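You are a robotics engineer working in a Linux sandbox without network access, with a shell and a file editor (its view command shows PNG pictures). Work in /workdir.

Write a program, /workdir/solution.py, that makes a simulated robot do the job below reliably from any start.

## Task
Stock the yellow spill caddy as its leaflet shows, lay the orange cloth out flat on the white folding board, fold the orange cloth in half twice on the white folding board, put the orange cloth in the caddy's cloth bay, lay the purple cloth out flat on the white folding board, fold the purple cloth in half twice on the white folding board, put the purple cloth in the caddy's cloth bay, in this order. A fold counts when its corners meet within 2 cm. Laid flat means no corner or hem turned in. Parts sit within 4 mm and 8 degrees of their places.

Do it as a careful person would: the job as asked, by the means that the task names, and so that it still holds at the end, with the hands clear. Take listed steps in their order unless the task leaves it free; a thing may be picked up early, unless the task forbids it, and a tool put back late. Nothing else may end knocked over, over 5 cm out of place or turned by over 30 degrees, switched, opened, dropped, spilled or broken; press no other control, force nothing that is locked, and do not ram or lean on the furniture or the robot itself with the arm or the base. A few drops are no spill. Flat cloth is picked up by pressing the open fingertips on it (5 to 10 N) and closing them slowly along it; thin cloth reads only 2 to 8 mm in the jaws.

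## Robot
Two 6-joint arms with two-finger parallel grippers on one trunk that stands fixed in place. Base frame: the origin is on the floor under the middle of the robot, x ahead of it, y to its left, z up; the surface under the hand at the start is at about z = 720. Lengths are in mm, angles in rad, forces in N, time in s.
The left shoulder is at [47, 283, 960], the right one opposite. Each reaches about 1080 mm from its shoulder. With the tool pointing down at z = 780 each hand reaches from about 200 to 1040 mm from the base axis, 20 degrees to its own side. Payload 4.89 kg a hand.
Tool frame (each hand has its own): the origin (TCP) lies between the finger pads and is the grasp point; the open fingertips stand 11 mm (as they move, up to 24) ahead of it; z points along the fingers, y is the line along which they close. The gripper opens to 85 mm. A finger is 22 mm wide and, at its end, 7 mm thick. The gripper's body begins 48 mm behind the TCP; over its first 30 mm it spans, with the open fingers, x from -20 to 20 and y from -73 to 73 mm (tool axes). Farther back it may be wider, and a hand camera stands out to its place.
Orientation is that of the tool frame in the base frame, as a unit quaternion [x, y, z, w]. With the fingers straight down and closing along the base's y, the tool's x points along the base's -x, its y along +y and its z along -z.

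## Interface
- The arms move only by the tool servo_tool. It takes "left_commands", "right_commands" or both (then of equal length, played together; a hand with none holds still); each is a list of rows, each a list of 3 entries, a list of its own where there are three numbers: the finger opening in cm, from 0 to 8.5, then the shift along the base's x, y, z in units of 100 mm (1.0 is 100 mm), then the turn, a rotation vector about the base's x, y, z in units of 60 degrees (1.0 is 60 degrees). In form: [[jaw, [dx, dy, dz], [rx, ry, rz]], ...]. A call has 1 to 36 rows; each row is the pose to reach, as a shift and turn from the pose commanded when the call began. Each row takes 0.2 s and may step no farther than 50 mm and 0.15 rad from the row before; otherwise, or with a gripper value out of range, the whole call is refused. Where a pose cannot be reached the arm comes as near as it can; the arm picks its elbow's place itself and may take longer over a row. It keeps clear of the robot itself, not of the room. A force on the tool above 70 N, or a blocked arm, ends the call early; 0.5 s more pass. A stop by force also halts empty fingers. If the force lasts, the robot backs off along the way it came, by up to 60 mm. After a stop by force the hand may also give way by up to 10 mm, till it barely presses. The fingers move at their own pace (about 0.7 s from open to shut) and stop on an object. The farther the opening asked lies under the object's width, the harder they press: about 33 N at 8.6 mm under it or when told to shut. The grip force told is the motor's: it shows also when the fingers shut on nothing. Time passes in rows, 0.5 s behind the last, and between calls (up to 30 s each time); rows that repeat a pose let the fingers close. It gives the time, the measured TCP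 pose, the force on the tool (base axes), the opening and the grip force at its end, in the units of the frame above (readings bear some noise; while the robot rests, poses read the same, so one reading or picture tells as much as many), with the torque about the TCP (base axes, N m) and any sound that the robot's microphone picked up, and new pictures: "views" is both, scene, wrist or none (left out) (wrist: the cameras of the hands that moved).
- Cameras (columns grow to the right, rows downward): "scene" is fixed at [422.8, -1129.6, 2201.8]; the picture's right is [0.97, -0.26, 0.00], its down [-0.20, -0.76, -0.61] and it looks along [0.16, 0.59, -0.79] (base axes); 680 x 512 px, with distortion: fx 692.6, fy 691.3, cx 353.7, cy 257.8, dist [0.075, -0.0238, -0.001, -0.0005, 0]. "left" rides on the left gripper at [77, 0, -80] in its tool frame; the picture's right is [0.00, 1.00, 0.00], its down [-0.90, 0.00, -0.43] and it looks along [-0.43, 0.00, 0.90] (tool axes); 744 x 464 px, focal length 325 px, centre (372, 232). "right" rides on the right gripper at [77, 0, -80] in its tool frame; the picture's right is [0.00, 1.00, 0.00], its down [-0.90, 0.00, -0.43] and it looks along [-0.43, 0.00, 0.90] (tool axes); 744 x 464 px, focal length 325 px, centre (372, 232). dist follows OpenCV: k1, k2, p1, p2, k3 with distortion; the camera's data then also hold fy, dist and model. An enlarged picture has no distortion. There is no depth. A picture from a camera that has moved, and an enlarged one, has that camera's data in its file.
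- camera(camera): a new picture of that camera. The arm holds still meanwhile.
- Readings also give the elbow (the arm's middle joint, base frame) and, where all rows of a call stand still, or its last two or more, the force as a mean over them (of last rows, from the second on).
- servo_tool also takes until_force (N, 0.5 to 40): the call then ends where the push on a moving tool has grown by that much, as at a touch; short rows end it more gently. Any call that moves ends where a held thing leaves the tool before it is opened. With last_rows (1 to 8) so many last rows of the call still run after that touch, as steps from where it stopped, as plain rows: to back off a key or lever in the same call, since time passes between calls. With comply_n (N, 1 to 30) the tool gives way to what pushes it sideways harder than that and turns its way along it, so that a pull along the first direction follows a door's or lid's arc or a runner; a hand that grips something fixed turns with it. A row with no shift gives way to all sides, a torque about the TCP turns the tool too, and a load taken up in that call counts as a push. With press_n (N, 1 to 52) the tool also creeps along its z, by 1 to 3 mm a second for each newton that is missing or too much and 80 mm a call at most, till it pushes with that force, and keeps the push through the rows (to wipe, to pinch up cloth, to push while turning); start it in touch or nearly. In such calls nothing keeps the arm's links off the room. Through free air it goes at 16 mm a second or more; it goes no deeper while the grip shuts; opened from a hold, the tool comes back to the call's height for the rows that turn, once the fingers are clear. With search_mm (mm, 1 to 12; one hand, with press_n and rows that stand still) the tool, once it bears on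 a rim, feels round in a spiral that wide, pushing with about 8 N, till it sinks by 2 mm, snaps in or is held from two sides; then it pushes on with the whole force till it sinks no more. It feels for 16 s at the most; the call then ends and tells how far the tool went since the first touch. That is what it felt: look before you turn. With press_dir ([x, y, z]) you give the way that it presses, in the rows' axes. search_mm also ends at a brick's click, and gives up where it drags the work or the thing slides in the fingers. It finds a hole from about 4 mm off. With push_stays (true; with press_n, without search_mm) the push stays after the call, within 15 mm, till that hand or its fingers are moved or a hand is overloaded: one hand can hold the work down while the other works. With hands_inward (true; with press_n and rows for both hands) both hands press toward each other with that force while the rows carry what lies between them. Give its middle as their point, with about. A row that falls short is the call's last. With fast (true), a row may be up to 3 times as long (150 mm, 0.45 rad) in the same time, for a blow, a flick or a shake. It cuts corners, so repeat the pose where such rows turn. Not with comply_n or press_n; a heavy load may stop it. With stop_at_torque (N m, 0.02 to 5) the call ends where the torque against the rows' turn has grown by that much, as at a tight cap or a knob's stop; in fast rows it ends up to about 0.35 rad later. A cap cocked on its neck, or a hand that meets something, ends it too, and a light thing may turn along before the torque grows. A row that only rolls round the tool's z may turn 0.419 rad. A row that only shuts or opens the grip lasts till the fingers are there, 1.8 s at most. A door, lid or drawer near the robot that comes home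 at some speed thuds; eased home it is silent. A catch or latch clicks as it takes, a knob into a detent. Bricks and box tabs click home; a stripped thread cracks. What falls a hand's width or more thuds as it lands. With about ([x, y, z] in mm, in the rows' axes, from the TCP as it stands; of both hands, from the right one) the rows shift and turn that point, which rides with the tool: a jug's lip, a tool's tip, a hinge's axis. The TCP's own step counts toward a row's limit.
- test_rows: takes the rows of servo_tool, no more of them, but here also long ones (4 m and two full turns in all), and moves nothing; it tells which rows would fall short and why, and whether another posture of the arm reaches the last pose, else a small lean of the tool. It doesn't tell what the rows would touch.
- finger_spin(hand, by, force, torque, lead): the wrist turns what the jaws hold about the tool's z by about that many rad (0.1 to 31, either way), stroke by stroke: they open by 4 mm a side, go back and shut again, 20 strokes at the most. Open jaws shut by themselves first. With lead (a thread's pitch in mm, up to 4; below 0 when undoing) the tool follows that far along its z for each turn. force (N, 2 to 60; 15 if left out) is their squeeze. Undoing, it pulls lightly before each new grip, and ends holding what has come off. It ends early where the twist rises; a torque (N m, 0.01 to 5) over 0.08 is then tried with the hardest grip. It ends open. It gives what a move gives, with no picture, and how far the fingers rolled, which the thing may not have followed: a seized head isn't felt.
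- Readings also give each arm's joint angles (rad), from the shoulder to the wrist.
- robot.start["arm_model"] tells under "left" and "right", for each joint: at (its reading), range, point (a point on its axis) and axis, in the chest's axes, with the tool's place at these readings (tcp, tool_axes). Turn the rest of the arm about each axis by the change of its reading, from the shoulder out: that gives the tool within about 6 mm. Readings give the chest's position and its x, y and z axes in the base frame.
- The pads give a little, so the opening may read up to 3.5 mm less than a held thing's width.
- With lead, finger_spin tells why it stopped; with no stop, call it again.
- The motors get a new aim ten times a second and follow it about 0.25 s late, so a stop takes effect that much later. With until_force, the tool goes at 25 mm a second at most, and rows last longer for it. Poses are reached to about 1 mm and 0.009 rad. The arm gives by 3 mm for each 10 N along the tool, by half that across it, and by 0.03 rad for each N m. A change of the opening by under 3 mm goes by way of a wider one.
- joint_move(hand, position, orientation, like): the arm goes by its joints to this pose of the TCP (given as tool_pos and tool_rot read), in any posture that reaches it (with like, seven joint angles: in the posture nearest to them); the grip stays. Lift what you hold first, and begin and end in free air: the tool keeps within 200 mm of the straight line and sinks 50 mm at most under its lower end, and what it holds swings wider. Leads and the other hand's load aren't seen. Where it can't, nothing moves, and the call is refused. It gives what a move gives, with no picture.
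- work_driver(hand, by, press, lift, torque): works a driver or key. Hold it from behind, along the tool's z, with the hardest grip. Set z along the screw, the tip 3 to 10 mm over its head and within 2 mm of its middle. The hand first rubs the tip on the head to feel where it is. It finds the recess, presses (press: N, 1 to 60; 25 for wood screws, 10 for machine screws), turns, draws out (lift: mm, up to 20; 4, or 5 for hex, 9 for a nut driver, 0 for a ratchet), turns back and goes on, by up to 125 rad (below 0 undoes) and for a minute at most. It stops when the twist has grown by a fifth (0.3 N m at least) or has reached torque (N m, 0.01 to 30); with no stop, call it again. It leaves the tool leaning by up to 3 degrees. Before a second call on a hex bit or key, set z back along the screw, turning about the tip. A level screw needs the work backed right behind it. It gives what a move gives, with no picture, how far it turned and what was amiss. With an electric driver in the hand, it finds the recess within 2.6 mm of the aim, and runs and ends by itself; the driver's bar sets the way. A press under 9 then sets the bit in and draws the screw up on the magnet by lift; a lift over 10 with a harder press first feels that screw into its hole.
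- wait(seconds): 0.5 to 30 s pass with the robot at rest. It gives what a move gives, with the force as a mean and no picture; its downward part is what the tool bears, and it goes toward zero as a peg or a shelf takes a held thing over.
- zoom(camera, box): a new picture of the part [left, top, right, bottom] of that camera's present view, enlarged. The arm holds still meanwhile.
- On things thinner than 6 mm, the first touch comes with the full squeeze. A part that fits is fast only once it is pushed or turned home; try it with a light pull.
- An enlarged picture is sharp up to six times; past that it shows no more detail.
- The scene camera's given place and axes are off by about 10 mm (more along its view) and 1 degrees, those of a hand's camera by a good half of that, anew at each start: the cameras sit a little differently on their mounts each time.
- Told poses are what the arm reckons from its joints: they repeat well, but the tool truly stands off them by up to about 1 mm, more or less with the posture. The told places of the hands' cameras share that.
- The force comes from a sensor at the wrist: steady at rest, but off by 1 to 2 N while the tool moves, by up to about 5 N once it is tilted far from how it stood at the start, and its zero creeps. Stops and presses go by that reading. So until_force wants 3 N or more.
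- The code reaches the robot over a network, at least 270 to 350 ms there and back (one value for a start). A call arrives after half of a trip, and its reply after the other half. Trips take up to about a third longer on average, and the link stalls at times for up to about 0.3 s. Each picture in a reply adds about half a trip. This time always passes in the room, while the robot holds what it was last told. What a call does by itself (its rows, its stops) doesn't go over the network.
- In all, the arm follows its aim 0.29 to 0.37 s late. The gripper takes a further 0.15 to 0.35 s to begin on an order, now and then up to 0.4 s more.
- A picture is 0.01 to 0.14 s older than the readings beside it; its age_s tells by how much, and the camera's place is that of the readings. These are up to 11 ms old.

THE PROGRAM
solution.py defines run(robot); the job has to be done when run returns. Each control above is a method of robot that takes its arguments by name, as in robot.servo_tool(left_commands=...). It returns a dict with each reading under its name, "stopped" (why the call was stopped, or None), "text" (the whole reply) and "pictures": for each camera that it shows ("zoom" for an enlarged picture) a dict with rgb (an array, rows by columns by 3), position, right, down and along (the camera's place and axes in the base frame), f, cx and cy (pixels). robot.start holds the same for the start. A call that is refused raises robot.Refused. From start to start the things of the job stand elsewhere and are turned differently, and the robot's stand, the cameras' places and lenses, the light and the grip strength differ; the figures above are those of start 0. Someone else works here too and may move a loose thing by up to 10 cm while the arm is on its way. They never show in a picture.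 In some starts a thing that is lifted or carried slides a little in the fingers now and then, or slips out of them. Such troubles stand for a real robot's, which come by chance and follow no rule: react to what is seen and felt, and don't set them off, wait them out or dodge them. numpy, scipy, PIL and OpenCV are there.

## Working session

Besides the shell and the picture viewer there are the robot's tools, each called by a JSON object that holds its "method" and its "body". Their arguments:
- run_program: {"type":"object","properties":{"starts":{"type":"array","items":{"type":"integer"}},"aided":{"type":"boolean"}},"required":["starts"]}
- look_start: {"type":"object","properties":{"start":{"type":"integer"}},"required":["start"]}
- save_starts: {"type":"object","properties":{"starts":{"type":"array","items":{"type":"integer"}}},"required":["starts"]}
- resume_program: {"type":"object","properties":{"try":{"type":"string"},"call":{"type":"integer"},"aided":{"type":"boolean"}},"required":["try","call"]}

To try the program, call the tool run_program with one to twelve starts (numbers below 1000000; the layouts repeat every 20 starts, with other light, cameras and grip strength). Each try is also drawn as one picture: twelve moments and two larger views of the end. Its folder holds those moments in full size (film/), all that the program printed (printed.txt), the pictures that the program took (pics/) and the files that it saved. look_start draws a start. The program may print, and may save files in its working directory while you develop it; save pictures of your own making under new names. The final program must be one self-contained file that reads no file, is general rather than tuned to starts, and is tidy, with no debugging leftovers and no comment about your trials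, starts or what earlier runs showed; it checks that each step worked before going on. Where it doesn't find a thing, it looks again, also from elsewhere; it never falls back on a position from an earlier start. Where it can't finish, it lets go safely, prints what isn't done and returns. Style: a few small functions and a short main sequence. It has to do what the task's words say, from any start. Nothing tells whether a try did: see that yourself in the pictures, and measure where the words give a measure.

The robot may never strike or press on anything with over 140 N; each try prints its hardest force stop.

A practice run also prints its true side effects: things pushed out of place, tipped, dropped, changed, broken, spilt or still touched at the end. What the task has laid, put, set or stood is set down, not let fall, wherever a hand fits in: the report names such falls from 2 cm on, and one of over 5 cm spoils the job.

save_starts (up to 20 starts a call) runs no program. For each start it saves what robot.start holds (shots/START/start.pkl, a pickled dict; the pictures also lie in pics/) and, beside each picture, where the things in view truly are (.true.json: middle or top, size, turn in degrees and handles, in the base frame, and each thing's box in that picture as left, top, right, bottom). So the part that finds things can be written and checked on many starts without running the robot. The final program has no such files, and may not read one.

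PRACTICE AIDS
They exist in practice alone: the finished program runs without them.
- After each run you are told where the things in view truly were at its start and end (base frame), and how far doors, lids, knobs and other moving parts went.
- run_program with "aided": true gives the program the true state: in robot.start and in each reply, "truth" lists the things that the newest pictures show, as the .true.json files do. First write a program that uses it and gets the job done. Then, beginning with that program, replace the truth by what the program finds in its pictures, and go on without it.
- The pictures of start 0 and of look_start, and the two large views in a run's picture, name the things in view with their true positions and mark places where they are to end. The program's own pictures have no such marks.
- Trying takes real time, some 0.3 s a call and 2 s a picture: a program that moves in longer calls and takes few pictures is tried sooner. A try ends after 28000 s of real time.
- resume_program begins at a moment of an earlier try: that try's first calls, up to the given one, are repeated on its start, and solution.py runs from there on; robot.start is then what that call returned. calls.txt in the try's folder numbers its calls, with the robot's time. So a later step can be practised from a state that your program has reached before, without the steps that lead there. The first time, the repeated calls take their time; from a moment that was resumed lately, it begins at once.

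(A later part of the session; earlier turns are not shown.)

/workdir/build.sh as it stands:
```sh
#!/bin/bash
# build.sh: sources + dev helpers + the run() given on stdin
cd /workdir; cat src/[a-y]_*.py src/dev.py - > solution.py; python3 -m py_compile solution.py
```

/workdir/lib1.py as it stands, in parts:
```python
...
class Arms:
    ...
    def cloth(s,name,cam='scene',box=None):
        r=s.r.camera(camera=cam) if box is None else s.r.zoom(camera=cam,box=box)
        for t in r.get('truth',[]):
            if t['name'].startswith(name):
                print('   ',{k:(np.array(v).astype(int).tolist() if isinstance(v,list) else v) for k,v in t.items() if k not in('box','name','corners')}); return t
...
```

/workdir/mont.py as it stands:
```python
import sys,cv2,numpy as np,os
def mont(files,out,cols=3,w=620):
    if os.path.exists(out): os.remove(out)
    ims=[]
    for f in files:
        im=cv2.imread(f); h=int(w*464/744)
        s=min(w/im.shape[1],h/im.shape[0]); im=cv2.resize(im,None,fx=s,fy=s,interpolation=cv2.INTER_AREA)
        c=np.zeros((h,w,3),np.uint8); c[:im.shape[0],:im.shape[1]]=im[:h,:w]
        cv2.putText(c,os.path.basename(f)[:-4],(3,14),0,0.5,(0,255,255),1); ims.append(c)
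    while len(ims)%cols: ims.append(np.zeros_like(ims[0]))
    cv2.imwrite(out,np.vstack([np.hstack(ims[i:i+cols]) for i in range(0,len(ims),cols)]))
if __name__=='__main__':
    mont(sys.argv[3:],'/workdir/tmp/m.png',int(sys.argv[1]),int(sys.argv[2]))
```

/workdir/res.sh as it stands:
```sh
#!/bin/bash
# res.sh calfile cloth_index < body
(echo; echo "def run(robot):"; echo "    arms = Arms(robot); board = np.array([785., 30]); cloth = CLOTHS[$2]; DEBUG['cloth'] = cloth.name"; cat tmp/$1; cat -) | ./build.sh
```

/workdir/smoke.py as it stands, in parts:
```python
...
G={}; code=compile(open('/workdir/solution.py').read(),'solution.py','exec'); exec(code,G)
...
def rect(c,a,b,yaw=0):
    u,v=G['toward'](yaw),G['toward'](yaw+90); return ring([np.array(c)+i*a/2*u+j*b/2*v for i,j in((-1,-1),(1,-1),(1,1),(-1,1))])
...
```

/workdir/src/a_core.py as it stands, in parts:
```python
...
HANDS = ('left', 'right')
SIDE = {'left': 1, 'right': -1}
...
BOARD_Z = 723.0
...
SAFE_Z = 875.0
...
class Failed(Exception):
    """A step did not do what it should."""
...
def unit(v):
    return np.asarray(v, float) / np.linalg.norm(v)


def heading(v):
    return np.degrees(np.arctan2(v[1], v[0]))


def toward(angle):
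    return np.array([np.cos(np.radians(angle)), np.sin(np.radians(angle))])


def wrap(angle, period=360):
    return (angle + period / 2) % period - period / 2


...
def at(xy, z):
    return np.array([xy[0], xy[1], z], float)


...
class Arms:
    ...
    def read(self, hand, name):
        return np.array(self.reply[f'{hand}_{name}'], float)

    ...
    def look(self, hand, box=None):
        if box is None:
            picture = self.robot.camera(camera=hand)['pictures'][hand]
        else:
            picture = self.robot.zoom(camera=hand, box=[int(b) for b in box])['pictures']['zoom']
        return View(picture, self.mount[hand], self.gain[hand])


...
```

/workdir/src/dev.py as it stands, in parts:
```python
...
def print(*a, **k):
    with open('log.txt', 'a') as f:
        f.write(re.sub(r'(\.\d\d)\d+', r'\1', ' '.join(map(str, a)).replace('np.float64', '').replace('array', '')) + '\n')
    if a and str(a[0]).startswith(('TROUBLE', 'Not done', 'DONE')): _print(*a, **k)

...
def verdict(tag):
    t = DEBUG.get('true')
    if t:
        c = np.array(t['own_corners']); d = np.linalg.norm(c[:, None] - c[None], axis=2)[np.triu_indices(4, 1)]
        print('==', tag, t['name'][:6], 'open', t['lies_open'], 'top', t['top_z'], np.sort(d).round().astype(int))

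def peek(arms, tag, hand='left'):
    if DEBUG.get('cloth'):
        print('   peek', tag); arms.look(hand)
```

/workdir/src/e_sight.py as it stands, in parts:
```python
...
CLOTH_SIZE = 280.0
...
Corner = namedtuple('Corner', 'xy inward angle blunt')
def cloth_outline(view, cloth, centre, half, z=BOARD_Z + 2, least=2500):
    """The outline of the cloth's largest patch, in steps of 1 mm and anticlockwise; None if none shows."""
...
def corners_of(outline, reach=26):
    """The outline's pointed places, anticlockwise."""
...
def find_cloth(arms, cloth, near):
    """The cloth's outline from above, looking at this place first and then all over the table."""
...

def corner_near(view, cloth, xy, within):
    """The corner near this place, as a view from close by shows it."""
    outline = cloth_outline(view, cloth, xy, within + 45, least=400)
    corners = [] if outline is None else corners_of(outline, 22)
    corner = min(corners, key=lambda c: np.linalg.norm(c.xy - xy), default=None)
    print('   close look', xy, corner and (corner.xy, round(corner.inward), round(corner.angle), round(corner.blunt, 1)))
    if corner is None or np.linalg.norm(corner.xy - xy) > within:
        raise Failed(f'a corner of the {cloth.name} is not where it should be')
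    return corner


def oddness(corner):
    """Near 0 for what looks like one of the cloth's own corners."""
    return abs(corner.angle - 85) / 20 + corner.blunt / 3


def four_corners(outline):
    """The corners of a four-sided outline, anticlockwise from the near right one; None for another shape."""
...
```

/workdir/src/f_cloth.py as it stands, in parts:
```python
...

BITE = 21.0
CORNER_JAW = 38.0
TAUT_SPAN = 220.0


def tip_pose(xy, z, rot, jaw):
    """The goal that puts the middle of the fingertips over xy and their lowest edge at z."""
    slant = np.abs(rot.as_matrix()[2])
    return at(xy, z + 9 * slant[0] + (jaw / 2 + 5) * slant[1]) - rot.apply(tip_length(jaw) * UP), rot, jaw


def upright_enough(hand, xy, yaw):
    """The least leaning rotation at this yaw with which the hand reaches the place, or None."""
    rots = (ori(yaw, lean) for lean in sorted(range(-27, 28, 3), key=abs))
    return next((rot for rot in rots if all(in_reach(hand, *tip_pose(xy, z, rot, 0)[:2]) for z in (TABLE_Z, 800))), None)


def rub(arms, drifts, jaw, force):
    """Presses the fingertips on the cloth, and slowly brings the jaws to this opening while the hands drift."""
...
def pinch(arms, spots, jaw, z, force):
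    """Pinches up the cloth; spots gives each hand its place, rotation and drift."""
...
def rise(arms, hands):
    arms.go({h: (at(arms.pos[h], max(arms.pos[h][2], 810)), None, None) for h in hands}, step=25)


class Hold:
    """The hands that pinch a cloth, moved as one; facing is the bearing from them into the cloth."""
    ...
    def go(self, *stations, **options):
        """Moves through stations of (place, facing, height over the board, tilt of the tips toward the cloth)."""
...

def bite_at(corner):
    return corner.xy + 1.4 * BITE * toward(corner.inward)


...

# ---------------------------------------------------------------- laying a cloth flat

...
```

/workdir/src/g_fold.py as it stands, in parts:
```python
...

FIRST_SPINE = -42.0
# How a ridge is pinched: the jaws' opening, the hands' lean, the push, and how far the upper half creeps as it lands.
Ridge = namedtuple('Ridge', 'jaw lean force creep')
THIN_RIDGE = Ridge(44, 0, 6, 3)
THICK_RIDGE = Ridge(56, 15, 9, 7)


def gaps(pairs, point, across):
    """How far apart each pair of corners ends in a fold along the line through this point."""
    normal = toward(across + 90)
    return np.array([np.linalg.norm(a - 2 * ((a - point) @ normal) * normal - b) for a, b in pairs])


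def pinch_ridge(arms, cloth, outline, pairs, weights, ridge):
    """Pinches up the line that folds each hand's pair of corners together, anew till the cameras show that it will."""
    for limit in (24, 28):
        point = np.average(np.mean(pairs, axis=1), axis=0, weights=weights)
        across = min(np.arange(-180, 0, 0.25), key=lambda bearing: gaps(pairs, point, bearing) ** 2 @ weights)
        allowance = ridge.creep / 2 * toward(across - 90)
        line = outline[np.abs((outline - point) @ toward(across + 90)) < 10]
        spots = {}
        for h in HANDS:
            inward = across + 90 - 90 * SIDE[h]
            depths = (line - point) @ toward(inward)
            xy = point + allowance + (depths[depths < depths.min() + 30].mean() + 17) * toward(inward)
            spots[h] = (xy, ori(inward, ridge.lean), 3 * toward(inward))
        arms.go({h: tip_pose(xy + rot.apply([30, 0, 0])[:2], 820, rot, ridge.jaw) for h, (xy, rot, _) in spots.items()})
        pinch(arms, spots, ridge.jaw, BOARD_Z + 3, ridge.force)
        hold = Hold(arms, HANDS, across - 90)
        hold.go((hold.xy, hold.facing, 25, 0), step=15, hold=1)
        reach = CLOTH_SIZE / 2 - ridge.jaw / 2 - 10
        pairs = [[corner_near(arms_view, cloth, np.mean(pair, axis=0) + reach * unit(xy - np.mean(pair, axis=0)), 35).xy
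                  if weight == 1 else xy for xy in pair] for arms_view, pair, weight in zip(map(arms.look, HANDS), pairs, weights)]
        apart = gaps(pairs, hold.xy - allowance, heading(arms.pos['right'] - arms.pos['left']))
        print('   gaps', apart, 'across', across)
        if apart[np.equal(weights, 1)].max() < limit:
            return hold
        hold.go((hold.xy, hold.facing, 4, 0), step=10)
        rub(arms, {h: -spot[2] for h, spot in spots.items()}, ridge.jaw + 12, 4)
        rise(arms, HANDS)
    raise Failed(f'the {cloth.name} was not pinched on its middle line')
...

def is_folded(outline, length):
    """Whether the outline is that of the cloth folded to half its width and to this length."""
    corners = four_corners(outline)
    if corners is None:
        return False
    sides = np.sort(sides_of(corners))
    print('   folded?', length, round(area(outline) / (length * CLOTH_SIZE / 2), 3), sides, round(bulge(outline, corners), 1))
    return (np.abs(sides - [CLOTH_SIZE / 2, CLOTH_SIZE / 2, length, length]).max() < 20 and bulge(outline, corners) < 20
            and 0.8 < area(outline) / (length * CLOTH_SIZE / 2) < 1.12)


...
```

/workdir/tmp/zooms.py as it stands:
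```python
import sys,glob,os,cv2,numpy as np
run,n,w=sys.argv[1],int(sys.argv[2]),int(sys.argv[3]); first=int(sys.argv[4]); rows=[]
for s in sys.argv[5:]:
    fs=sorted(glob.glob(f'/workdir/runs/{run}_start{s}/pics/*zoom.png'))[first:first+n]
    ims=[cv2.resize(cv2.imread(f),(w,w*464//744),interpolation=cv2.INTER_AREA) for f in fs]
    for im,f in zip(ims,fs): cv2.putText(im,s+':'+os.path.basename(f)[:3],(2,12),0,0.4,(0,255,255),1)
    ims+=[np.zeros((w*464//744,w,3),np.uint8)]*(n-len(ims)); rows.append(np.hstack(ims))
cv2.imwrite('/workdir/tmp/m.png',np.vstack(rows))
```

View /workdir/tmp/m.png

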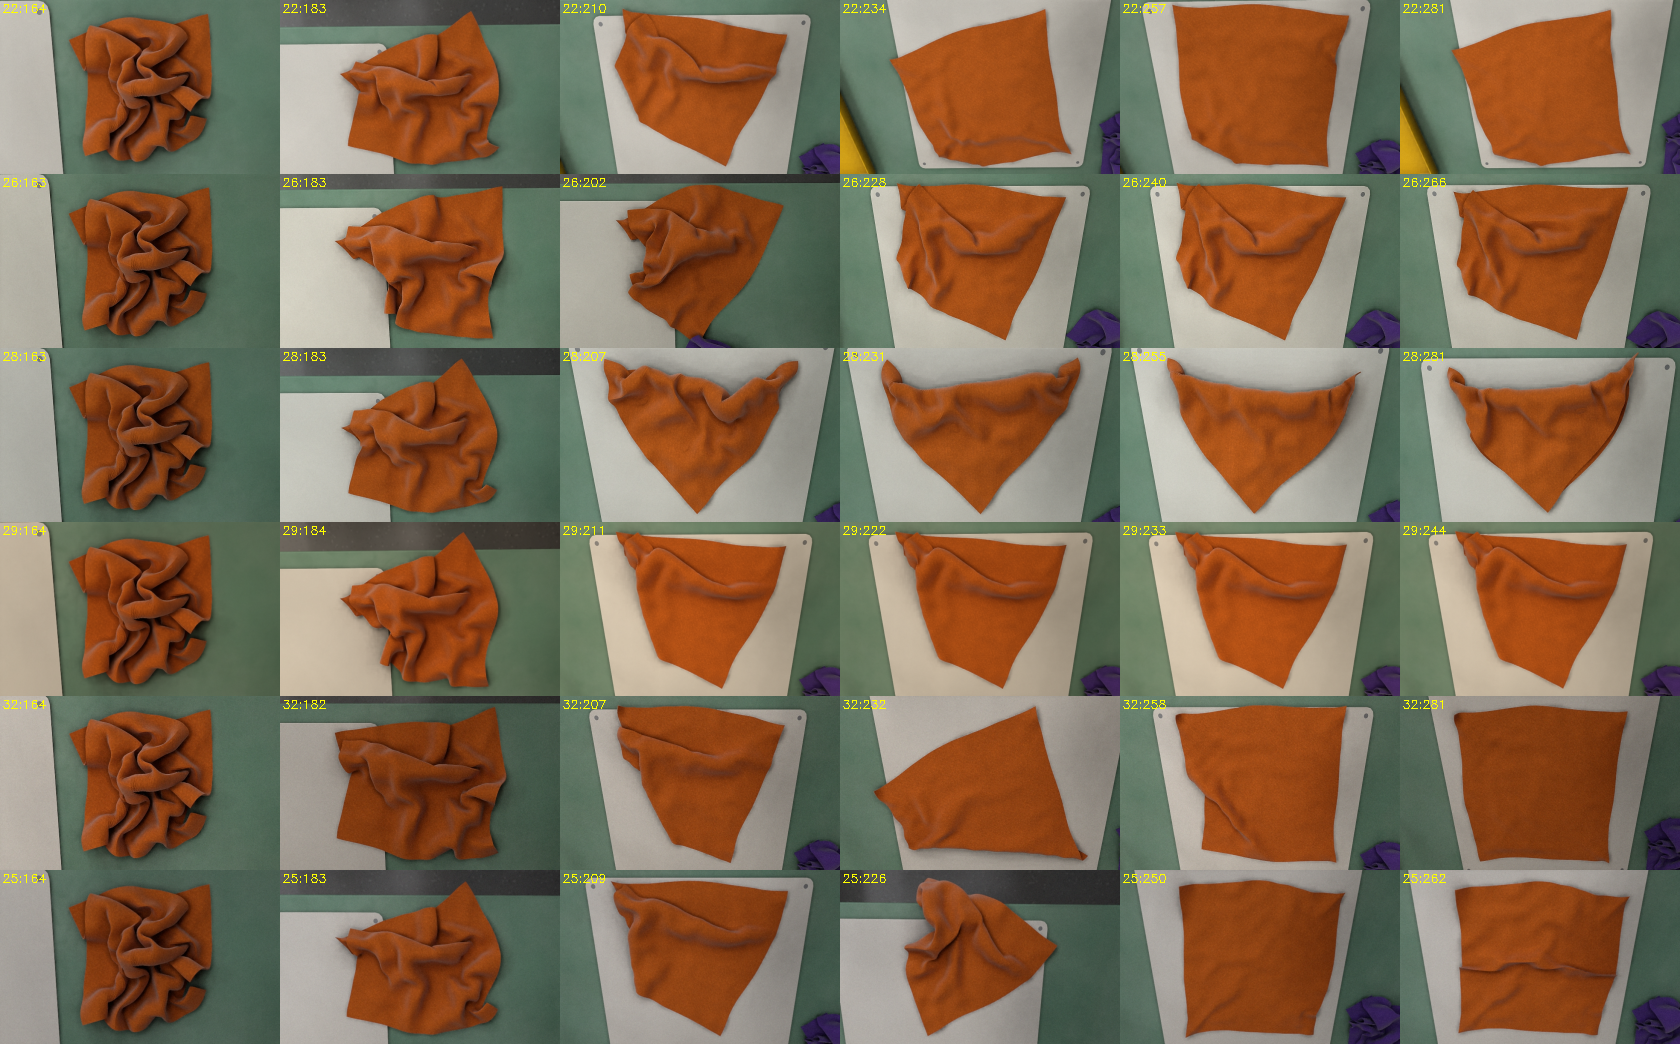

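```bash
cd /workdir && cat > tmp/foldlog.py <<'E'
import sys,re,numpy as np,ast
np.set_printoptions(precision=0,suppress=True,linewidth=200)
def dirv(a): return np.array([np.cos(np.radians(a)),np.sin(np.radians(a))])
for s in sys.argv[2:]:
    L=open(f'/workdir/runs/{sys.argv[1]}_start{s}/log.txt').read().split('\n')
    idx=[i for i,l in enumerate(L) if l.startswith('==')]
    for a,b in zip(idx,idx[1:]):
        if L[b].split()[2]!='0':
            print('--',s,L[a][3:30],'->',L[b][3:])
            last=[l for l in L[:a] if 'true' in l][-1]
            for l in [last]+L[a:b]:
                if 'true' in l: print('     ',l.strip()[5:].split(' open')[0])
                elif 'pinched' in l or 'gaps' in l or 'TROUBLE' in l: print('   ',re.sub(r'F\[.*?\]|t=\S+','',l.strip())[:110])
E
python3 tmp/foldlog.py 053 21 23 27 31 30 25 | cut -c1-130 | head -120
```

```text
-- 21 seen 0 orange open 0.98 top -> seen 1 orange open 0.52 top 746.0 [ 18  20 262 274 279 291]
      [[941, 160, 724], [669, 178, 724], [654, -102, 731], [925, -109, 725]]
    pinched  l [800 142 752]  w2.4 g34; r [788 -91 750]  w2.4 g34;
      [[924, 167, 724], [682, 170, 724], [681, -111, 730], [905, -111, 724]]
    gaps [ 4.4 12.8] across -93.0
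      [[542, 187, 661], [517, 177, 660], [526, -101, 674], [541, -89, 664]]
      [[848, 166, 729], [829, 161, 724], [648, -51, 733], [649, -34, 726]]
      [[848, 166, 730], [829, 161, 725], [644, -41, 734], [646, -26, 725]]
-- 23 seen 0 orange open 0.98 top -> seen 1 orange open 0.51 top 743.0 [ 14  16 266 276 280 290]
      [[936, 164, 724], [668, 180, 724], [647, -97, 732], [909, -113, 725]]
    pinched  l [797 145 750]  w2.4 g20; r [781 -93 751]  w2.4 g24;
      [[911, 172, 724], [683, 175, 724], [670, -104, 733], [896, -107, 726]]
    gaps [13.9 12.1] across -94.0
      [[511, 187, 662], [515, 176, 664], [523, -101, 672], [538, -89, 664]]
      [[837, 170, 729], [827, 159, 728], [645, -51, 735], [648, -39, 726]]
      [[835, 170, 730], [825, 160, 730], [645, -49, 736], [647, -38, 725]]
-- 23 seen 1 orange open 0.51 top -> seen 2 orange open 0.44 top 761.0 [ 14  30 202 211 231 239]
      [[835, 170, 730], [825, 160, 730], [645, -49, 736], [647, -38, 725]]
    pinched  l [738  54 754]  w2.4 g21; r [818 -18 752]  w3.2 g24;
      [[849, 146, 731], [821, 136, 725], [655, -14, 734], [655, -20, 726]]
    gaps [24.3  8.3] across -42.0
    pinched  l [734  49 755]  w3.5 g23; r [813 -24 754]  w2.4 g24;
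      [[855, 138, 730], [825, 129, 726], [662, 14, 734], [658, 8, 726]]
    TROUBLE orange cloth a corner of the orange cloth is not where it should be 445.7
      [[854, 141, 731], [826, 131, 726], [661, 15, 735], [655, 8, 725]]
-- 27 seen 0 orange open 0.98 top -> seen 1 orange open 0.51 top 746.0 [ 12  19 269 278 281 290]
      [[949, 164, 724], [676, 187, 724], [653, -88, 734], [914, -110, 724]]
    pinched  l [807 148 753]  w2.0 g43; r [784 -86 750]  w2.4 g45;
      [[933, 172, 724], [703, 187, 724], [679, -91, 732], [900, -106, 724]]
    gaps [13.5 11. ] across -95.25
      [[506, 190, 664], [509, 179, 670], [514, -91, 675], [530, -87, 665]]
      [[849, 171, 727], [841, 162, 727], [656, -46, 735], [653, -31, 726]]
      [[849, 171, 727], [842, 161, 727], [656, -45, 737], [653, -31, 725]]
-- 27 seen 1 orange open 0.51 top -> seen 2 orange open 0.42 top 759.0 [ 11  25 207 208 231 233]
      [[849, 171, 727], [842, 161, 727], [656, -45, 737], [653, -31, 725]]
    pinched  l [756  58 754]  w6.8 g25; r [833 -18 751]  w3.2 g43;
      [[825, 151, 727], [805, 135, 726], [674, -21, 735], [670, -19, 726]]
    TROUBLE orange cloth a corner of the orange cloth is not where it should be 399.6
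      [[826, 154, 728], [806, 139, 726], [675, -21, 736], [670, -19, 726]]
-- 31 seen 0 orange open 0.99 top -> seen 1 orange open 0.53 top 747.0 [ 23  32 260 274 282 294]
      [[931, 167, 727], [657, 164, 725], [658, -107, 733], [924, -112, 725]]
    pinched  l [792 140 750]  w2.4 g22; r [791 -97 751]  w2.4 g22;
      [[911, 175, 726], [673, 162, 725], [686, -113, 732], [922, -106, 725]]
    gaps [15.7 20.4] across -90.25
      [[539, 192, 661], [522, 179, 660], [508, -91, 673], [532, -86, 647]]
      [[856, 169, 727], [836, 161, 725], [656, -42, 736], [643, -16, 728]]
      [[855, 170, 727], [834, 161, 725], [655, -46, 735], [644, -17, 729]]
-- 30 seen 0 orange open 0.98 top -> seen 1 orange open 0.53 top 740.0 [  8  13 272 272 278 278]
      [[928, -105, 727], [936, 164, 724], [663, 188, 731], [648, -84, 724]]
    pinched  l [800 164 749]  w2.3 g30; r [785 -70 750]  w2.3 g29;
      [[908, -106, 726], [916, 170, 724], [681, 186, 731], [671, -88, 724]]
    gaps [22.  9.] across -93.5
      [[523, -109, 658], [531, 168, 663], [509, 171, 659], [519, -98, 666]]
      [[635, -45, 724], [834, 154, 725], [827, 160, 735], [644, -43, 726]]
      [[634, -41, 724], [832, 154, 725], [826, 160, 735], [642, -40, 726]]
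-- 30 seen 1 orange open 0.53 top -> seen 2 orange open 0.29 top 750.0 [ 7 18 23 28 35 49]
      [[634, -41, 724], [832, 154, 725], [826, 160, 735], [642, -40, 726]]
    pinched  l [734  54 750]  w3.1 g31; r [815 -21 752]  w3.1 g31;
      [[647, -36, 724], [808, 130, 724], [802, 135, 732], [660, -21, 726]]
    gaps [21.7  7.3] across -43.25
      [[516, 44, 644], [534, 52, 676], [547, 65, 685], [526, 56, 680]]
      [[664, 54, 725], [699, 60, 725], [710, 74, 724], [691, 61, 728]]
      [[664, 54, 725], [698, 60, 727], [708, 75, 724], [691, 61, 729]]
-- 25 seen 0 orange open 0.97 top -> seen 1 orange open 0.9 top 743.0 [246 248 266 275 355 377]
      [[924, -101, 734], [921, 170, 724], [657, 186, 733], [650, -79, 742]]
    TROUBLE orange cloth a move was stopped (stopped in row 2 (right hand): the held thing left the tool; the comm
      [[911, -105, 730], [916, 170, 725], [671, 186, 733], [665, -80, 741]]
-- 25 seen 0 orange open 0.97 top -> seen 1 orange open 0.88 top 744.0 [243 245 271 275 354 379]
      [[929, -107, 735], [919, 165, 724], [653, 177, 732], [655, -94, 727]]
    TROUBLE orange cloth a move was stopped (stopped in row 2 (left hand): the held thing left the tool; the comma
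      [[915, -110, 730], [912, 165, 725], [667, 176, 733], [672, -95, 727]]
-- 25 seen 0 orange open 0.98 top -> seen 1 orange open 0.51 top 744.0 [  8  13 271 272 279 280]
      [[889, -115, 729], [886, 160, 724], [608, 165, 731], [615, -109, 724]]
    pinched  l [750 149 751]  w2.4 g20; r [747 -88 751]  w2.4 g18;
      [[869, -118, 727], [870, 159, 724], [627, 167, 731], [633, -108, 724]]
    gaps [5.8 5.3] across -90.5
      [[556, -102, 662], [530, 172, 661], [516, 176, 658], [518, -97, 665]]
      [[639, -50, 724], [829, 156, 728], [823, 162, 735], [644, -42, 726]]
      [[638, -49, 724], [827, 156, 728], [820, 163, 737], [644, -44, 727]]
-- 25 seen 1 orange open 0.51 top -> seen 2 orange open 0.28 top 752.0 [11 14 33 41 43 49]
      [[638, -49, 724], [827, 156, 728], [820, 163, 737], [644, -44, 727]]
    pinched  l [736  50 751]  w10.8 g18; r [815 -20 752]  w3.2 g20;
      [[649, -28, 724], [814, 134, 727], [803, 141, 733], [659, -23, 726]]
    gaps [11.1  7.6] across -41.25
      [[544, 28, 644], [547, 24, 650], [574, 45, 677], [533, 53, 680]]
      [[654, 19, 724], [666, 17, 724], [689, 40, 724], [688, 55, 724]]
      [[654, 19, 724], [665, 18, 724], [689, 41, 724], [687, 55, 724]]
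```

```bash
cd /workdir && python3 tmp/zooms.py 053 7 240 5 32 && cp tmp/m.png tmp/m1.png && python3 tmp/zooms.py 053 7 240 9 21 && cp tmp/m.png tmp/m2.png && python3 tmp/zooms.py 053 7 240 13 23 && python3 -c "
import cv2,numpy as np
cv2.imwrite('tmp/m.png',np.vstack([cv2.imread('tmp/'+f) for f in('m1.png','m2.png','m.png')]))"; awk '/^==/{n++} n>=6 && n<=13' runs/053_start32/log.txt | grep "flat?\|pairs\|pinched\|TROUBLE\|^==" | sed 's/F\[[^]]*\]//g; s/  */ /g' | cut -c1-150 | head -34
```

```text
== seen 0 orange open 1.0 top 740.0 [270 272 275 276 385 388]
 flat? 0.93 [271.9 276.5 270.7 278.6] 9.9 [(78, (5.5)), (81, (2.7)), (77, (0.2)), (82, (1.9))]
 pairs [((3.6), ([660., 162.]), ([ 659., -117.])), ((7.9), ([931., 166.]), ([ 931., -111.]))]
 pinched t=520.9 l [680 126 750] w2.3 g28; r [683 -75 750] w2.3 g28; 
== seen 0 orange open 0.96 top 748.0 [225 261 273 273 341 387]
 flat? 0.89 [248.4 279.6 257.7 281.6] 16.0 [(81, (3.6)), (81, (2.1)), (78, (1.1)), (71, (3.6))]
 pairs [((2.2), ([879., 176.]), ([ 862., -103.])), ((10.1), ([621., 169.]), ([ 614., -112.]))]
 pinched t=572.7 l [860 138 749] w2.3 g28; r [829 -64 749] w1.7 g28; 
== seen 0 orange open 0.98 top 740.0 [218 262 272 273 333 387]
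 flat? 0.92 [239.1 281. 268.3 278.9] 15.6 [(83, (4.2)), (108, (1.8)), (69, (0.9)), (82, (1.8))]
 pairs [((2.7), ([674., 144.]), ([ 693., -134.])), ((9.8), ([942., 169.]), ([ 931., -112.]))]
 pinched t=623.8 l [696 108 749] w2.3 g28; r [710 -91 750] w2.7 g28; 
== seen 0 orange open 0.96 top 746.0 [238 257 271 271 343 388]
 flat? 0.90 [250.7 275.2 251.3 277.4] 14.8 [(77, (4.4)), (110, (0.6)), (76, (0.7)), (86, (1.3))]
 pairs [((2.8), ([882., 176.]), ([862., -99.])), ((9.0), ([631., 167.]), ([ 611., -110.]))]
 pinched t=674.6 l [861 138 749] w2.3 g28; r [842 -51 748] w2.1 g28; 
== seen 0 orange open 0.89 top 748.0 [185 262 269 275 321 373]
 flat? 0.85 [224.6 270.8 266.6 275.8] 11.5 [(82, (4.4)), (84, (1.7)), (74, (0.5)), (85, (1.2))]
 pairs [((2.6), ([667., 144.]), ([ 679., -132.])), ((8.0), ([934., 146.]), ([ 903., -123.]))]
 pinched t=725.9 l [688 110 750] w2.3 g28; r [699 -88 749] w2.7 g27; 
== seen 0 orange open 0.96 top 742.0 [219 255 265 270 325 383]
 flat? 0.91 [234.5 280.8 259.8 276.2] 23.4 [(79, (5.0)), (116, (1.6)), (71, (0.9)), (91, (1.2))]
 pairs [((3.9), ([882., 174.]), ([ 848., -105.])), ((9.1), ([623., 167.]), ([ 614., -109.]))]
 pinched t=777.9 l [860 136 749] w2.3 g28; r [830 -61 750] w2.3 g28; 
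== seen 0 orange open 0.97 top 743.0 [219 261 271 275 334 387]
 flat? 0.91 [237.2 275.5 268. 276.9] 12.1 [(80, (5.1)), (126, (0.5)), (71, (0.9)), (92, (0.8))]
 pairs [((3.3), ([671., 125.]), ([ 707., -149.])), ((10.3), ([936., 168.]), ([ 941., -108.]))]
 pinched t=829.6 l [694 92 749] w2.3 g28; r [ 724 -104 749] w2.7 g28; 
== seen 0 orange open 0.96 top 741.0 [223 251 266 270 321 388]
 flat? 0.90 [234.2 280.6 260.1 274.7] 24.3 [(78, (4.4)), (127, (1.3)), (71, (1.1)), (90, (0.9))]
 pairs [((4.5), ([880., 178.]), ([ 849., -101.])), ((8.8), ([621., 163.]), ([ 615., -112.]))]
TROUBLE orange cloth a corner of the orange cloth is not where it should be 869.4
```

View /workdir/tmp/m.png

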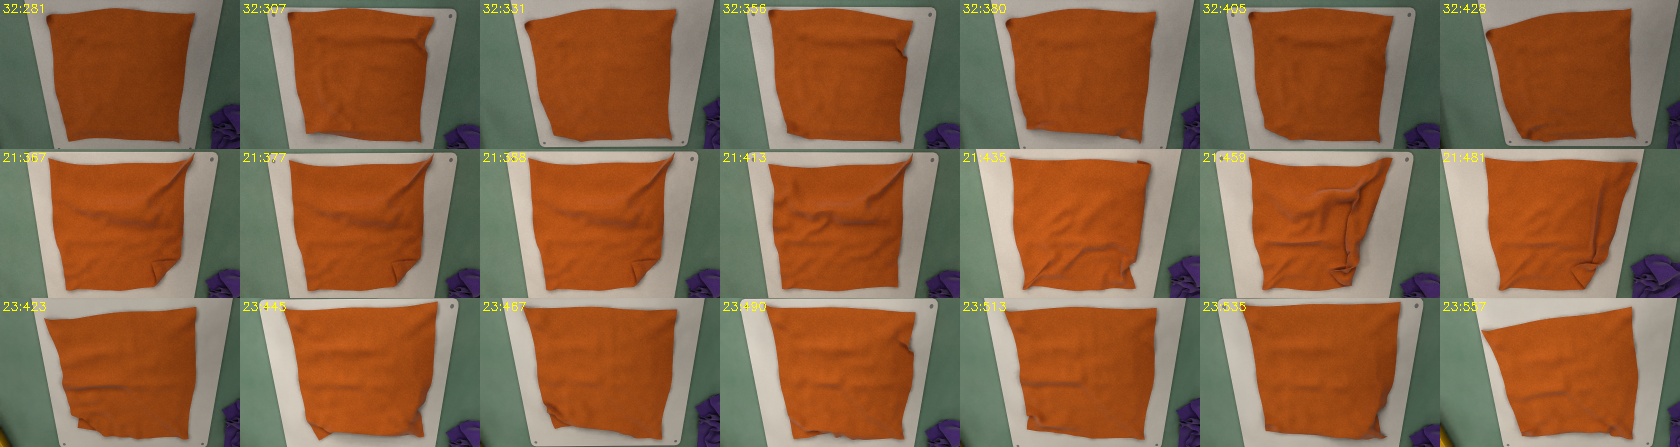

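```bash
cd /workdir && mkdir -p old && cp -r src old/src_M && python3 - <<'E'
p='src/e_sight.py'; s=open(p).read()
old=s[s.index("def corner_near"):s.index("def oddness")]
new='''def corner_near(view, cloth, corner, within):
    """The outermost corner near this one that a view from close by shows; this one itself if only cloth shows there."""
    outline = cloth_outline(view, cloth, corner.xy, within + 45, least=400)
    if outline is None or np.linalg.norm(outline - corner.xy, axis=1).min() > within:
        raise Failed(f'the {cloth.name} is not where it should be')
    near = [c for c in corners_of(outline, 22) if np.linalg.norm(c.xy - corner.xy) < within and abs(wrap(c.inward - corner.inward)) < 50]
    print('   close look', corner.xy, [(c.xy, round(c.inward), round(c.angle), round(c.blunt, 1)) for c in near])
    return min(near, key=lambda c: c.xy @ toward(corner.inward), default=corner)


'''
s=s.replace(old,new); open(p,'w').write(s)

p='src/f_cloth.py'; s=open(p).read()
s=s.replace('''BITE = 21.0
CORNER_JAW = 38.0
TAUT_SPAN = 220.0
''','''# How a corner is pinched, the ridge along the hem: the jaws' opening, how far the fingers stand from the side and the
# outer one from the hem, the hand's least lean, and its push.
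Nip = namedtuple('Nip', 'jaw inset flap lean force')
ONE_LAYER = Nip(38, 16, 13, 0, 7)
TWO_LAYERS = Nip(50, 18, 19, 15, 9)
''')
s=s.replace('''def upright_enough(hand, xy, yaw):''','''def upright_enough(hand, xy, yaw, least=0):''')
s=s.replace("for lean in sorted(range(-27, 28, 3), key=abs))","for lean in sorted(range(-27, 28, 3), key=lambda lean: abs(lean - least)))")
old=s[s.index("def bite_at"):s.index("# ---------------------------------------------------------------- laying a cloth flat")]
new='''def nip_at(hand, corner, turn, nip):
    """The place and rotation for pinching a corner whose side runs 45 degrees anticlockwise (turn 1) or clockwise (-1) of it."""
    side, hem = corner.inward + 45 * turn, corner.inward - 45 * turn
    xy = corner.xy + nip.inset * toward(hem) + (nip.flap + nip.jaw / 2) * toward(side)
    return xy, upright_enough(hand, xy, hem, nip.lean), 3 * toward(hem)


def pinch_corners(arms, cloth, corners, turns, nip, square=False):
    """Pinches up a corner with each of these hands, after a look from close by; square trusts the corners' bearings."""
    spots = {h: nip_at(h, c, turns[h], nip) for h, c in corners.items()}
    if any(rot is None for _, rot, _ in spots.values()):
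        raise Failed(f'a corner of the {cloth.name} is out of reach')
    arms.go({h: (at(arms.pos[h], max(arms.pos[h][2], SAFE_Z)), None, None) for h in corners})
    arms.go({h: [tip_pose(xy - back * unit(drift), z, rot, nip.jaw) for back, z in ((30, SAFE_Z), (0, 800))]
             for h, (xy, rot, drift) in spots.items()}, hold=1)
    for h, corner in corners.items():
        seen = corner_near(arms.look(h), cloth, corner, 20)
        spots[h] = (spots[h][0] + seen.xy - corner.xy, *spots[h][1:])
    pinch(arms, spots, nip.jaw, BOARD_Z + 2, nip.force)


def set_down(hold, xy, nip):
    """Lands the held corners, and lets go by drawing their ridges out under the opening fingertips."""
    hold.go((xy + 6 * toward(hold.facing), hold.facing, 16, 0), (xy, hold.facing, 4, 0), step=15)
    peek(hold.arms, 'landed')
    rub(hold.arms, {h: -nip.jaw / 2 * toward(hold.facing) for h in hold.rot}, nip.jaw, 4)
    rise(hold.arms, list(hold.rot))


'''
s=s.replace(old,new); open(p,'w').write(s)

p='src/g_fold.py'; s=open(p).read()
old=s[s.index("FIRST_SPINE ="):s.index("def is_folded")]
new='''FIRST_SPINE = -42.0


def fold(arms, cloth, outline, facing, nip, hem, way):
    """Hangs the cloth by the two corners that face this way, draws its other end over the table's edge to the hem's place,
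    and sets the held corners on the lying ones."""
    corners = sorted(four_corners(outline), key=lambda c: c.xy @ toward(facing))[:2]
    right, left = sorted(corners, key=lambda c: c.xy @ toward(facing + 90))
    facing = heading(left.xy - right.xy) - 90
    pinch_corners(arms, cloth, {'left': left._replace(inward=facing - 45), 'right': right._replace(inward=facing + 45)}, SIDE, nip)
    hold, held = Hold(arms, HANDS, facing), nip.flap + nip.jaw
    half, hang = np.linalg.norm(hold.offset['left']) + 2, CLOTH_SIZE - held
    hold.offset = {h: half * unit(offset) for h, offset in hold.offset.items()}
    peek(arms, 'pinched')
    edge = np.array([530, hem[1]])
    hold.go((hold.xy, facing, 25, 0), (hold.xy + 30 * toward(facing), facing, hang + 25, 0), (edge, 0, hang + 25, 0), step=28, hold=2)
    peek(arms, 'hang')
    end = hem + (hang - 55) * toward(way)
    hold.go((edge, 0, 100, 0), (edge + [190, 0], 0, 100, 0), (end - 45 * toward(way / 2), way * 0.7, 100, 0), (end, way, 100, 0), step=20, hold=1)
    peek(arms, 'dragged')
    hold.go((hem + 150 * toward(way), way, 75, 0), (hem + (held + 55) * toward(way), way, 48, 0), step=15, hold=1)
    lying = [corner_near(arms.look(h), cloth, Corner(hem + SIDE[h] * (half + nip.inset) * toward(way + 90), way - 45 * SIDE[h], 90, 0), 55).xy
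             for h in HANDS]
    facing = heading(lying[0] - lying[1]) - 90
    half = min(half, np.linalg.norm(lying[0] - lying[1]) / 2 - nip.inset)
    hold.offset = {h: half * unit(offset) for h, offset in hold.offset.items()}
    hold.facing = facing
    set_down(hold, lying[0] + held * toward(facing) + (half + nip.inset) * toward(facing - 90), nip)


def fold_once(arms, cloth, outline, board):
    """Leaves the strip aslant, so that both hands can reach its end."""
    fold(arms, cloth, outline, 0, ONE_LAYER, board - 70 * toward(FIRST_SPINE), FIRST_SPINE)


def fold_again(arms, cloth, outline, board):
    fold(arms, cloth, outline, FIRST_SPINE + 90, TWO_LAYERS, board - [90, 30], 0)


'''
s=s.replace(old,new); open(p,'w').write(s)
E
./res.sh cal0.txt 0 <<'E'
    o = find_cloth(arms, cloth, board); verdict('flat')
    fold_once(arms, cloth, o, board)
    o = find_cloth(arms, cloth, board); verdict('once'); is_folded(o, 280)
    fold_again(arms, cloth, o, board)
    o = find_cloth(arms, cloth, board); verdict('twice'); is_folded(o, 140)
E
cat > tmp/script.py <<'E'
seq=[rect([790,28],275,275),rect([785,30],138,277,-42),rect([745,0],138,138)]
G['find_cloth']=lambda *a: seq.pop(0)
G['corner_near']=lambda view,cloth,c,w: c
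E
python3 smoke.py
```

```text
UNDEFINED bite_at can_pinch
UNDEFINED TAUT_SPAN spread
UNDEFINED stroke_out spread
smoke ok 70 [('left', 'go', 'fold', 'stretch', (850, 50, 800)), ('left', 'go', 'fold', 'stretch', (900, 50, 800))]
```

```bash
cd /workdir && python3 - <<'E'
p='src/g_fold.py'; s=open(p).read()
s=s.replace("board - 70 * toward(FIRST_SPINE), FIRST_SPINE)","board + [-28, 15] - 70 * toward(FIRST_SPINE), FIRST_SPINE)")
s=s.replace("way * 0.7, 100, 0), (end, way, 100, 0)","way * 0.7, 100, 4), (end, way, 100, 8)")
open(p,'w').write(s)
E
./res.sh cal0.txt 0 <<'E'
    o = find_cloth(arms, cloth, board); verdict('flat')
    fold_once(arms, cloth, o, board)
    o = find_cloth(arms, cloth, board); verdict('once'); is_folded(o, 280)
    fold_again(arms, cloth, o, board)
    o = find_cloth(arms, cloth, board); verdict('twice'); is_folded(o, 140)
E
python3 smoke.py
```

```text
UNDEFINED bite_at can_pinch
UNDEFINED TAUT_SPAN spread
UNDEFINED stroke_out spread
smoke ok 70 []
```

{"method": "resume_program", "body": {"try": "runs/044_start0", "call": 104, "aided": true}}

```text
start 0: the program ran to its end; ended at 316 s after 53 calls; force stops 0; side effects: none; picture: runs/054_start0/film.png
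truly, at the start (base frame, mm): spill caddy middle [798.0, -406.0, 735.0], turned -102.0 degrees; granule shaker middle [936.0, -196.0, 772.0], turned -97.0 degrees; degreaser bottle middle [741.0, -199.0, 767.0], turned -84.0 degrees; glove tube middle [620.0, -204.0, 762.0], turned -105.0 degrees; waste bag tube middle [879.0, -211.0, 762.0], turned -90.0 degrees; test strip tube middle [834.0, -180.0, 755.0], turned -93.0 degrees; bag tie tube middle [692.0, -209.0, 757.0], turned -108.0 degrees; orange cloth middle [704.0, 321.0, 736.0], its own corners [[745.0, 402.0, 721.0], [621.0, 398.0, 721.0], [648.0, 230.0, 724.0], [787.0, 245.0, 747.0]], 34% lying open; white folding board top [785.0, 30.0, 723.0], turned -90.0 degrees; caddy's cloth bay top [805.0, -376.0, 724.0], turned -102.0 degrees; purple cloth middle [919.0, 318.0, 733.0], its own corners [[958.0, 425.0, 732.0], [866.0, 414.0, 721.0], [864.0, 229.0, 721.0], [1009.0, 255.0, 721.0]], 34% lying open
truly, at the end (base frame, mm): spill caddy middle [798.0, -406.0, 735.0], turned -102.0 degrees; granule shaker middle [936.0, -196.0, 772.0], turned -97.0 degrees; degreaser bottle middle [741.0, -199.0, 767.0], turned -84.0 degrees; glove tube middle [620.0, -204.0, 762.0], turned -105.0 degrees; waste bag tube middle [879.0, -211.0, 762.0], turned -90.0 degrees; test strip tube middle [834.0, -180.0, 755.0], turned -93.0 degrees; bag tie tube middle [692.0, -209.0, 757.0], turned -108.0 degrees; orange cloth middle [778.0, 33.0, 730.0], its own corners [[694.0, 105.0, 727.0], [708.0, 46.0, 728.0], [739.0, 33.0, 731.0], [721.0, 91.0, 734.0]], 27% lying open; white folding board top [785.0, 30.0, 723.0], turned -90.0 degrees; caddy's cloth bay top [805.0, -376.0, 724.0], turned -102.0 degrees; purple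 cloth middle [919.0, 318.0, 733.0], its own corners [[958.0, 425.0, 732.0], [866.0, 414.0, 721.0], [864.0, 229.0, 721.0], [1009.0, 255.0, 721.0]], 34% lying open
```

```bash
cd /workdir; d=$(ls -d runs/* | tail -1); grep -v "moved\|press" $d/log.txt | sed 's/F\[[^]]*\]//g; s/  */ /g' | cut -c1-150; python3 mont.py 4 400 $(ls $d/pics/*.png | grep -v 000_ | tail -20 | awk 'NR!=1')
```

```text
 true [[928, 171, 732], [653, 161, 726], [658, -116, 729], [930, -106, 724]] open 0.99 top 734.0 d [275 394 277 277 385 272]
== flat orange open 0.99 top 734.0 [272 275 277 277 385 394]
 close look [655.4 162.5] [(([654.9, 157.5]), -46, 90, (0.9))]
 close look [ 659.7 -114.3] [(([ 660.3, -112.6]), 47, 93, (0.9))]
 rubbed t=224.3 l [688 139 748] w7.3 g4; r [692 -93 749] w5.9 g3; 
 pinched t=226.5 l [687 139 750] w2.4 g32; r [692 -93 752] w2.4 g33; 
 peek pinched
 true [[910, 176, 728], [660, 157, 724], [678, -114, 724], [917, -105, 724]] open 0.91 top 739.0 d [251 371 281 272 367 239]
 peek hang
 true [[526, 250, 755], [531, 227, 948], [525, -47, 961], [527, -28, 744]] open 0.09 top 989.0 d [194 361 278 274 327 218]
 peek dragged
 true [[803, 193, 725], [923, 80, 796], [744, -128, 807], [631, -26, 728]] open 0.61 top 837.0 d [179 337 278 275 318 172]
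 true [[803, 193, 725], [877, 122, 744], [693, -82, 754], [631, -26, 728]] open 0.57 top 785.0 d [104 298 278 275 288 87]
 close look [794.7 191.5] [(([802.5, 192.7]), -87, 77, (1.1))]
 true [[803, 193, 725], [877, 121, 744], [693, -82, 754], [631, -26, 728]] open 0.57 top 784.0 d [105 298 278 274 287 87]
 close look [615.3 -7.8] [(([629.8, -24.7]), 3, 74, (1.8))]
 peek landed
 true [[806, 195, 725], [860, 143, 727], [683, -61, 725], [635, -28, 728]] open 0.5 top 747.0 d [ 75 284 281 270 283 58]
 rubbed t=251.7 l [817 160 748] w38.3 g1; r [671 -26 749] w38.1 g1; 
 true [[805, 196, 724], [861, 144, 726], [679, -58, 726], [634, -26, 728]] open 0.52 top 743.0 d [ 76 284 280 272 284 55]
== once orange open 0.52 top 743.0 [ 55 76 272 280 284 284]
 folded? 280 0.93 [133.3 134.3 278. 284.3] 9.2
 close look [634.3 -23.6] [(([634.6, -25.2]), 4, 89, (0.6))]
 close look [ 734.9 -112.6] [(([ 733.9, -116.8]), 92, 85, (3.1))]
 rubbed t=279.9 l [677 -4 750] w3.2 g26; r [751 -73 751] w3.2 g33; 
 pinched t=281.5 l [676 -4 750] w3.2 g26; r [751 -73 752] w2.7 g32; 
 peek pinched
 true [[794, 176, 724], [850, 122, 726], [683, -70, 724], [661, -17, 724]] open 0.44 top 750.0 d [ 78 270 234 254 235 57]
 peek hang
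 true [[539, 111, 752], [531, 46, 751], [498, 12, 938], [517, 58, 944]] open 0.09 top 979.0 d [ 65 215 200 193 194 50]
 peek dragged
 true [[717, 108, 730], [722, 45, 729], [822, 14, 800], [842, 59, 808]] open 0.28 top 844.0 d [ 63 157 155 126 144 50]
 true [[717, 108, 730], [722, 45, 729], [795, 13, 743], [808, 58, 756]] open 0.28 top 790.0 d [ 63 124 107 81 91 49]
 close look [695. 64.7] [(([715.4, 105.3]), -51, 89, (0.2))]
 close look [695. -64.7] []
 peek landed
 true [[707, 107, 734], [718, 45, 729], [764, 31, 730], [765, 91, 726]] open 0.26 top 758.0 d [63 95 61 48 66 60]
 rubbed t=305.0 l [759 86 748] w50.0 g1; r [744 -15 749] w50.5 g1; 
 true [[694, 105, 727], [708, 46, 728], [739, 33, 731], [721, 91, 734]] open 0.27 top 755.0 d [61 85 31 34 47 61]
== twice orange open 0.27 top 755.0 [31 34 47 61 61 85]
 folded? 140 0.95 [133.5 137.7 138.7 144.8] 10.2
```

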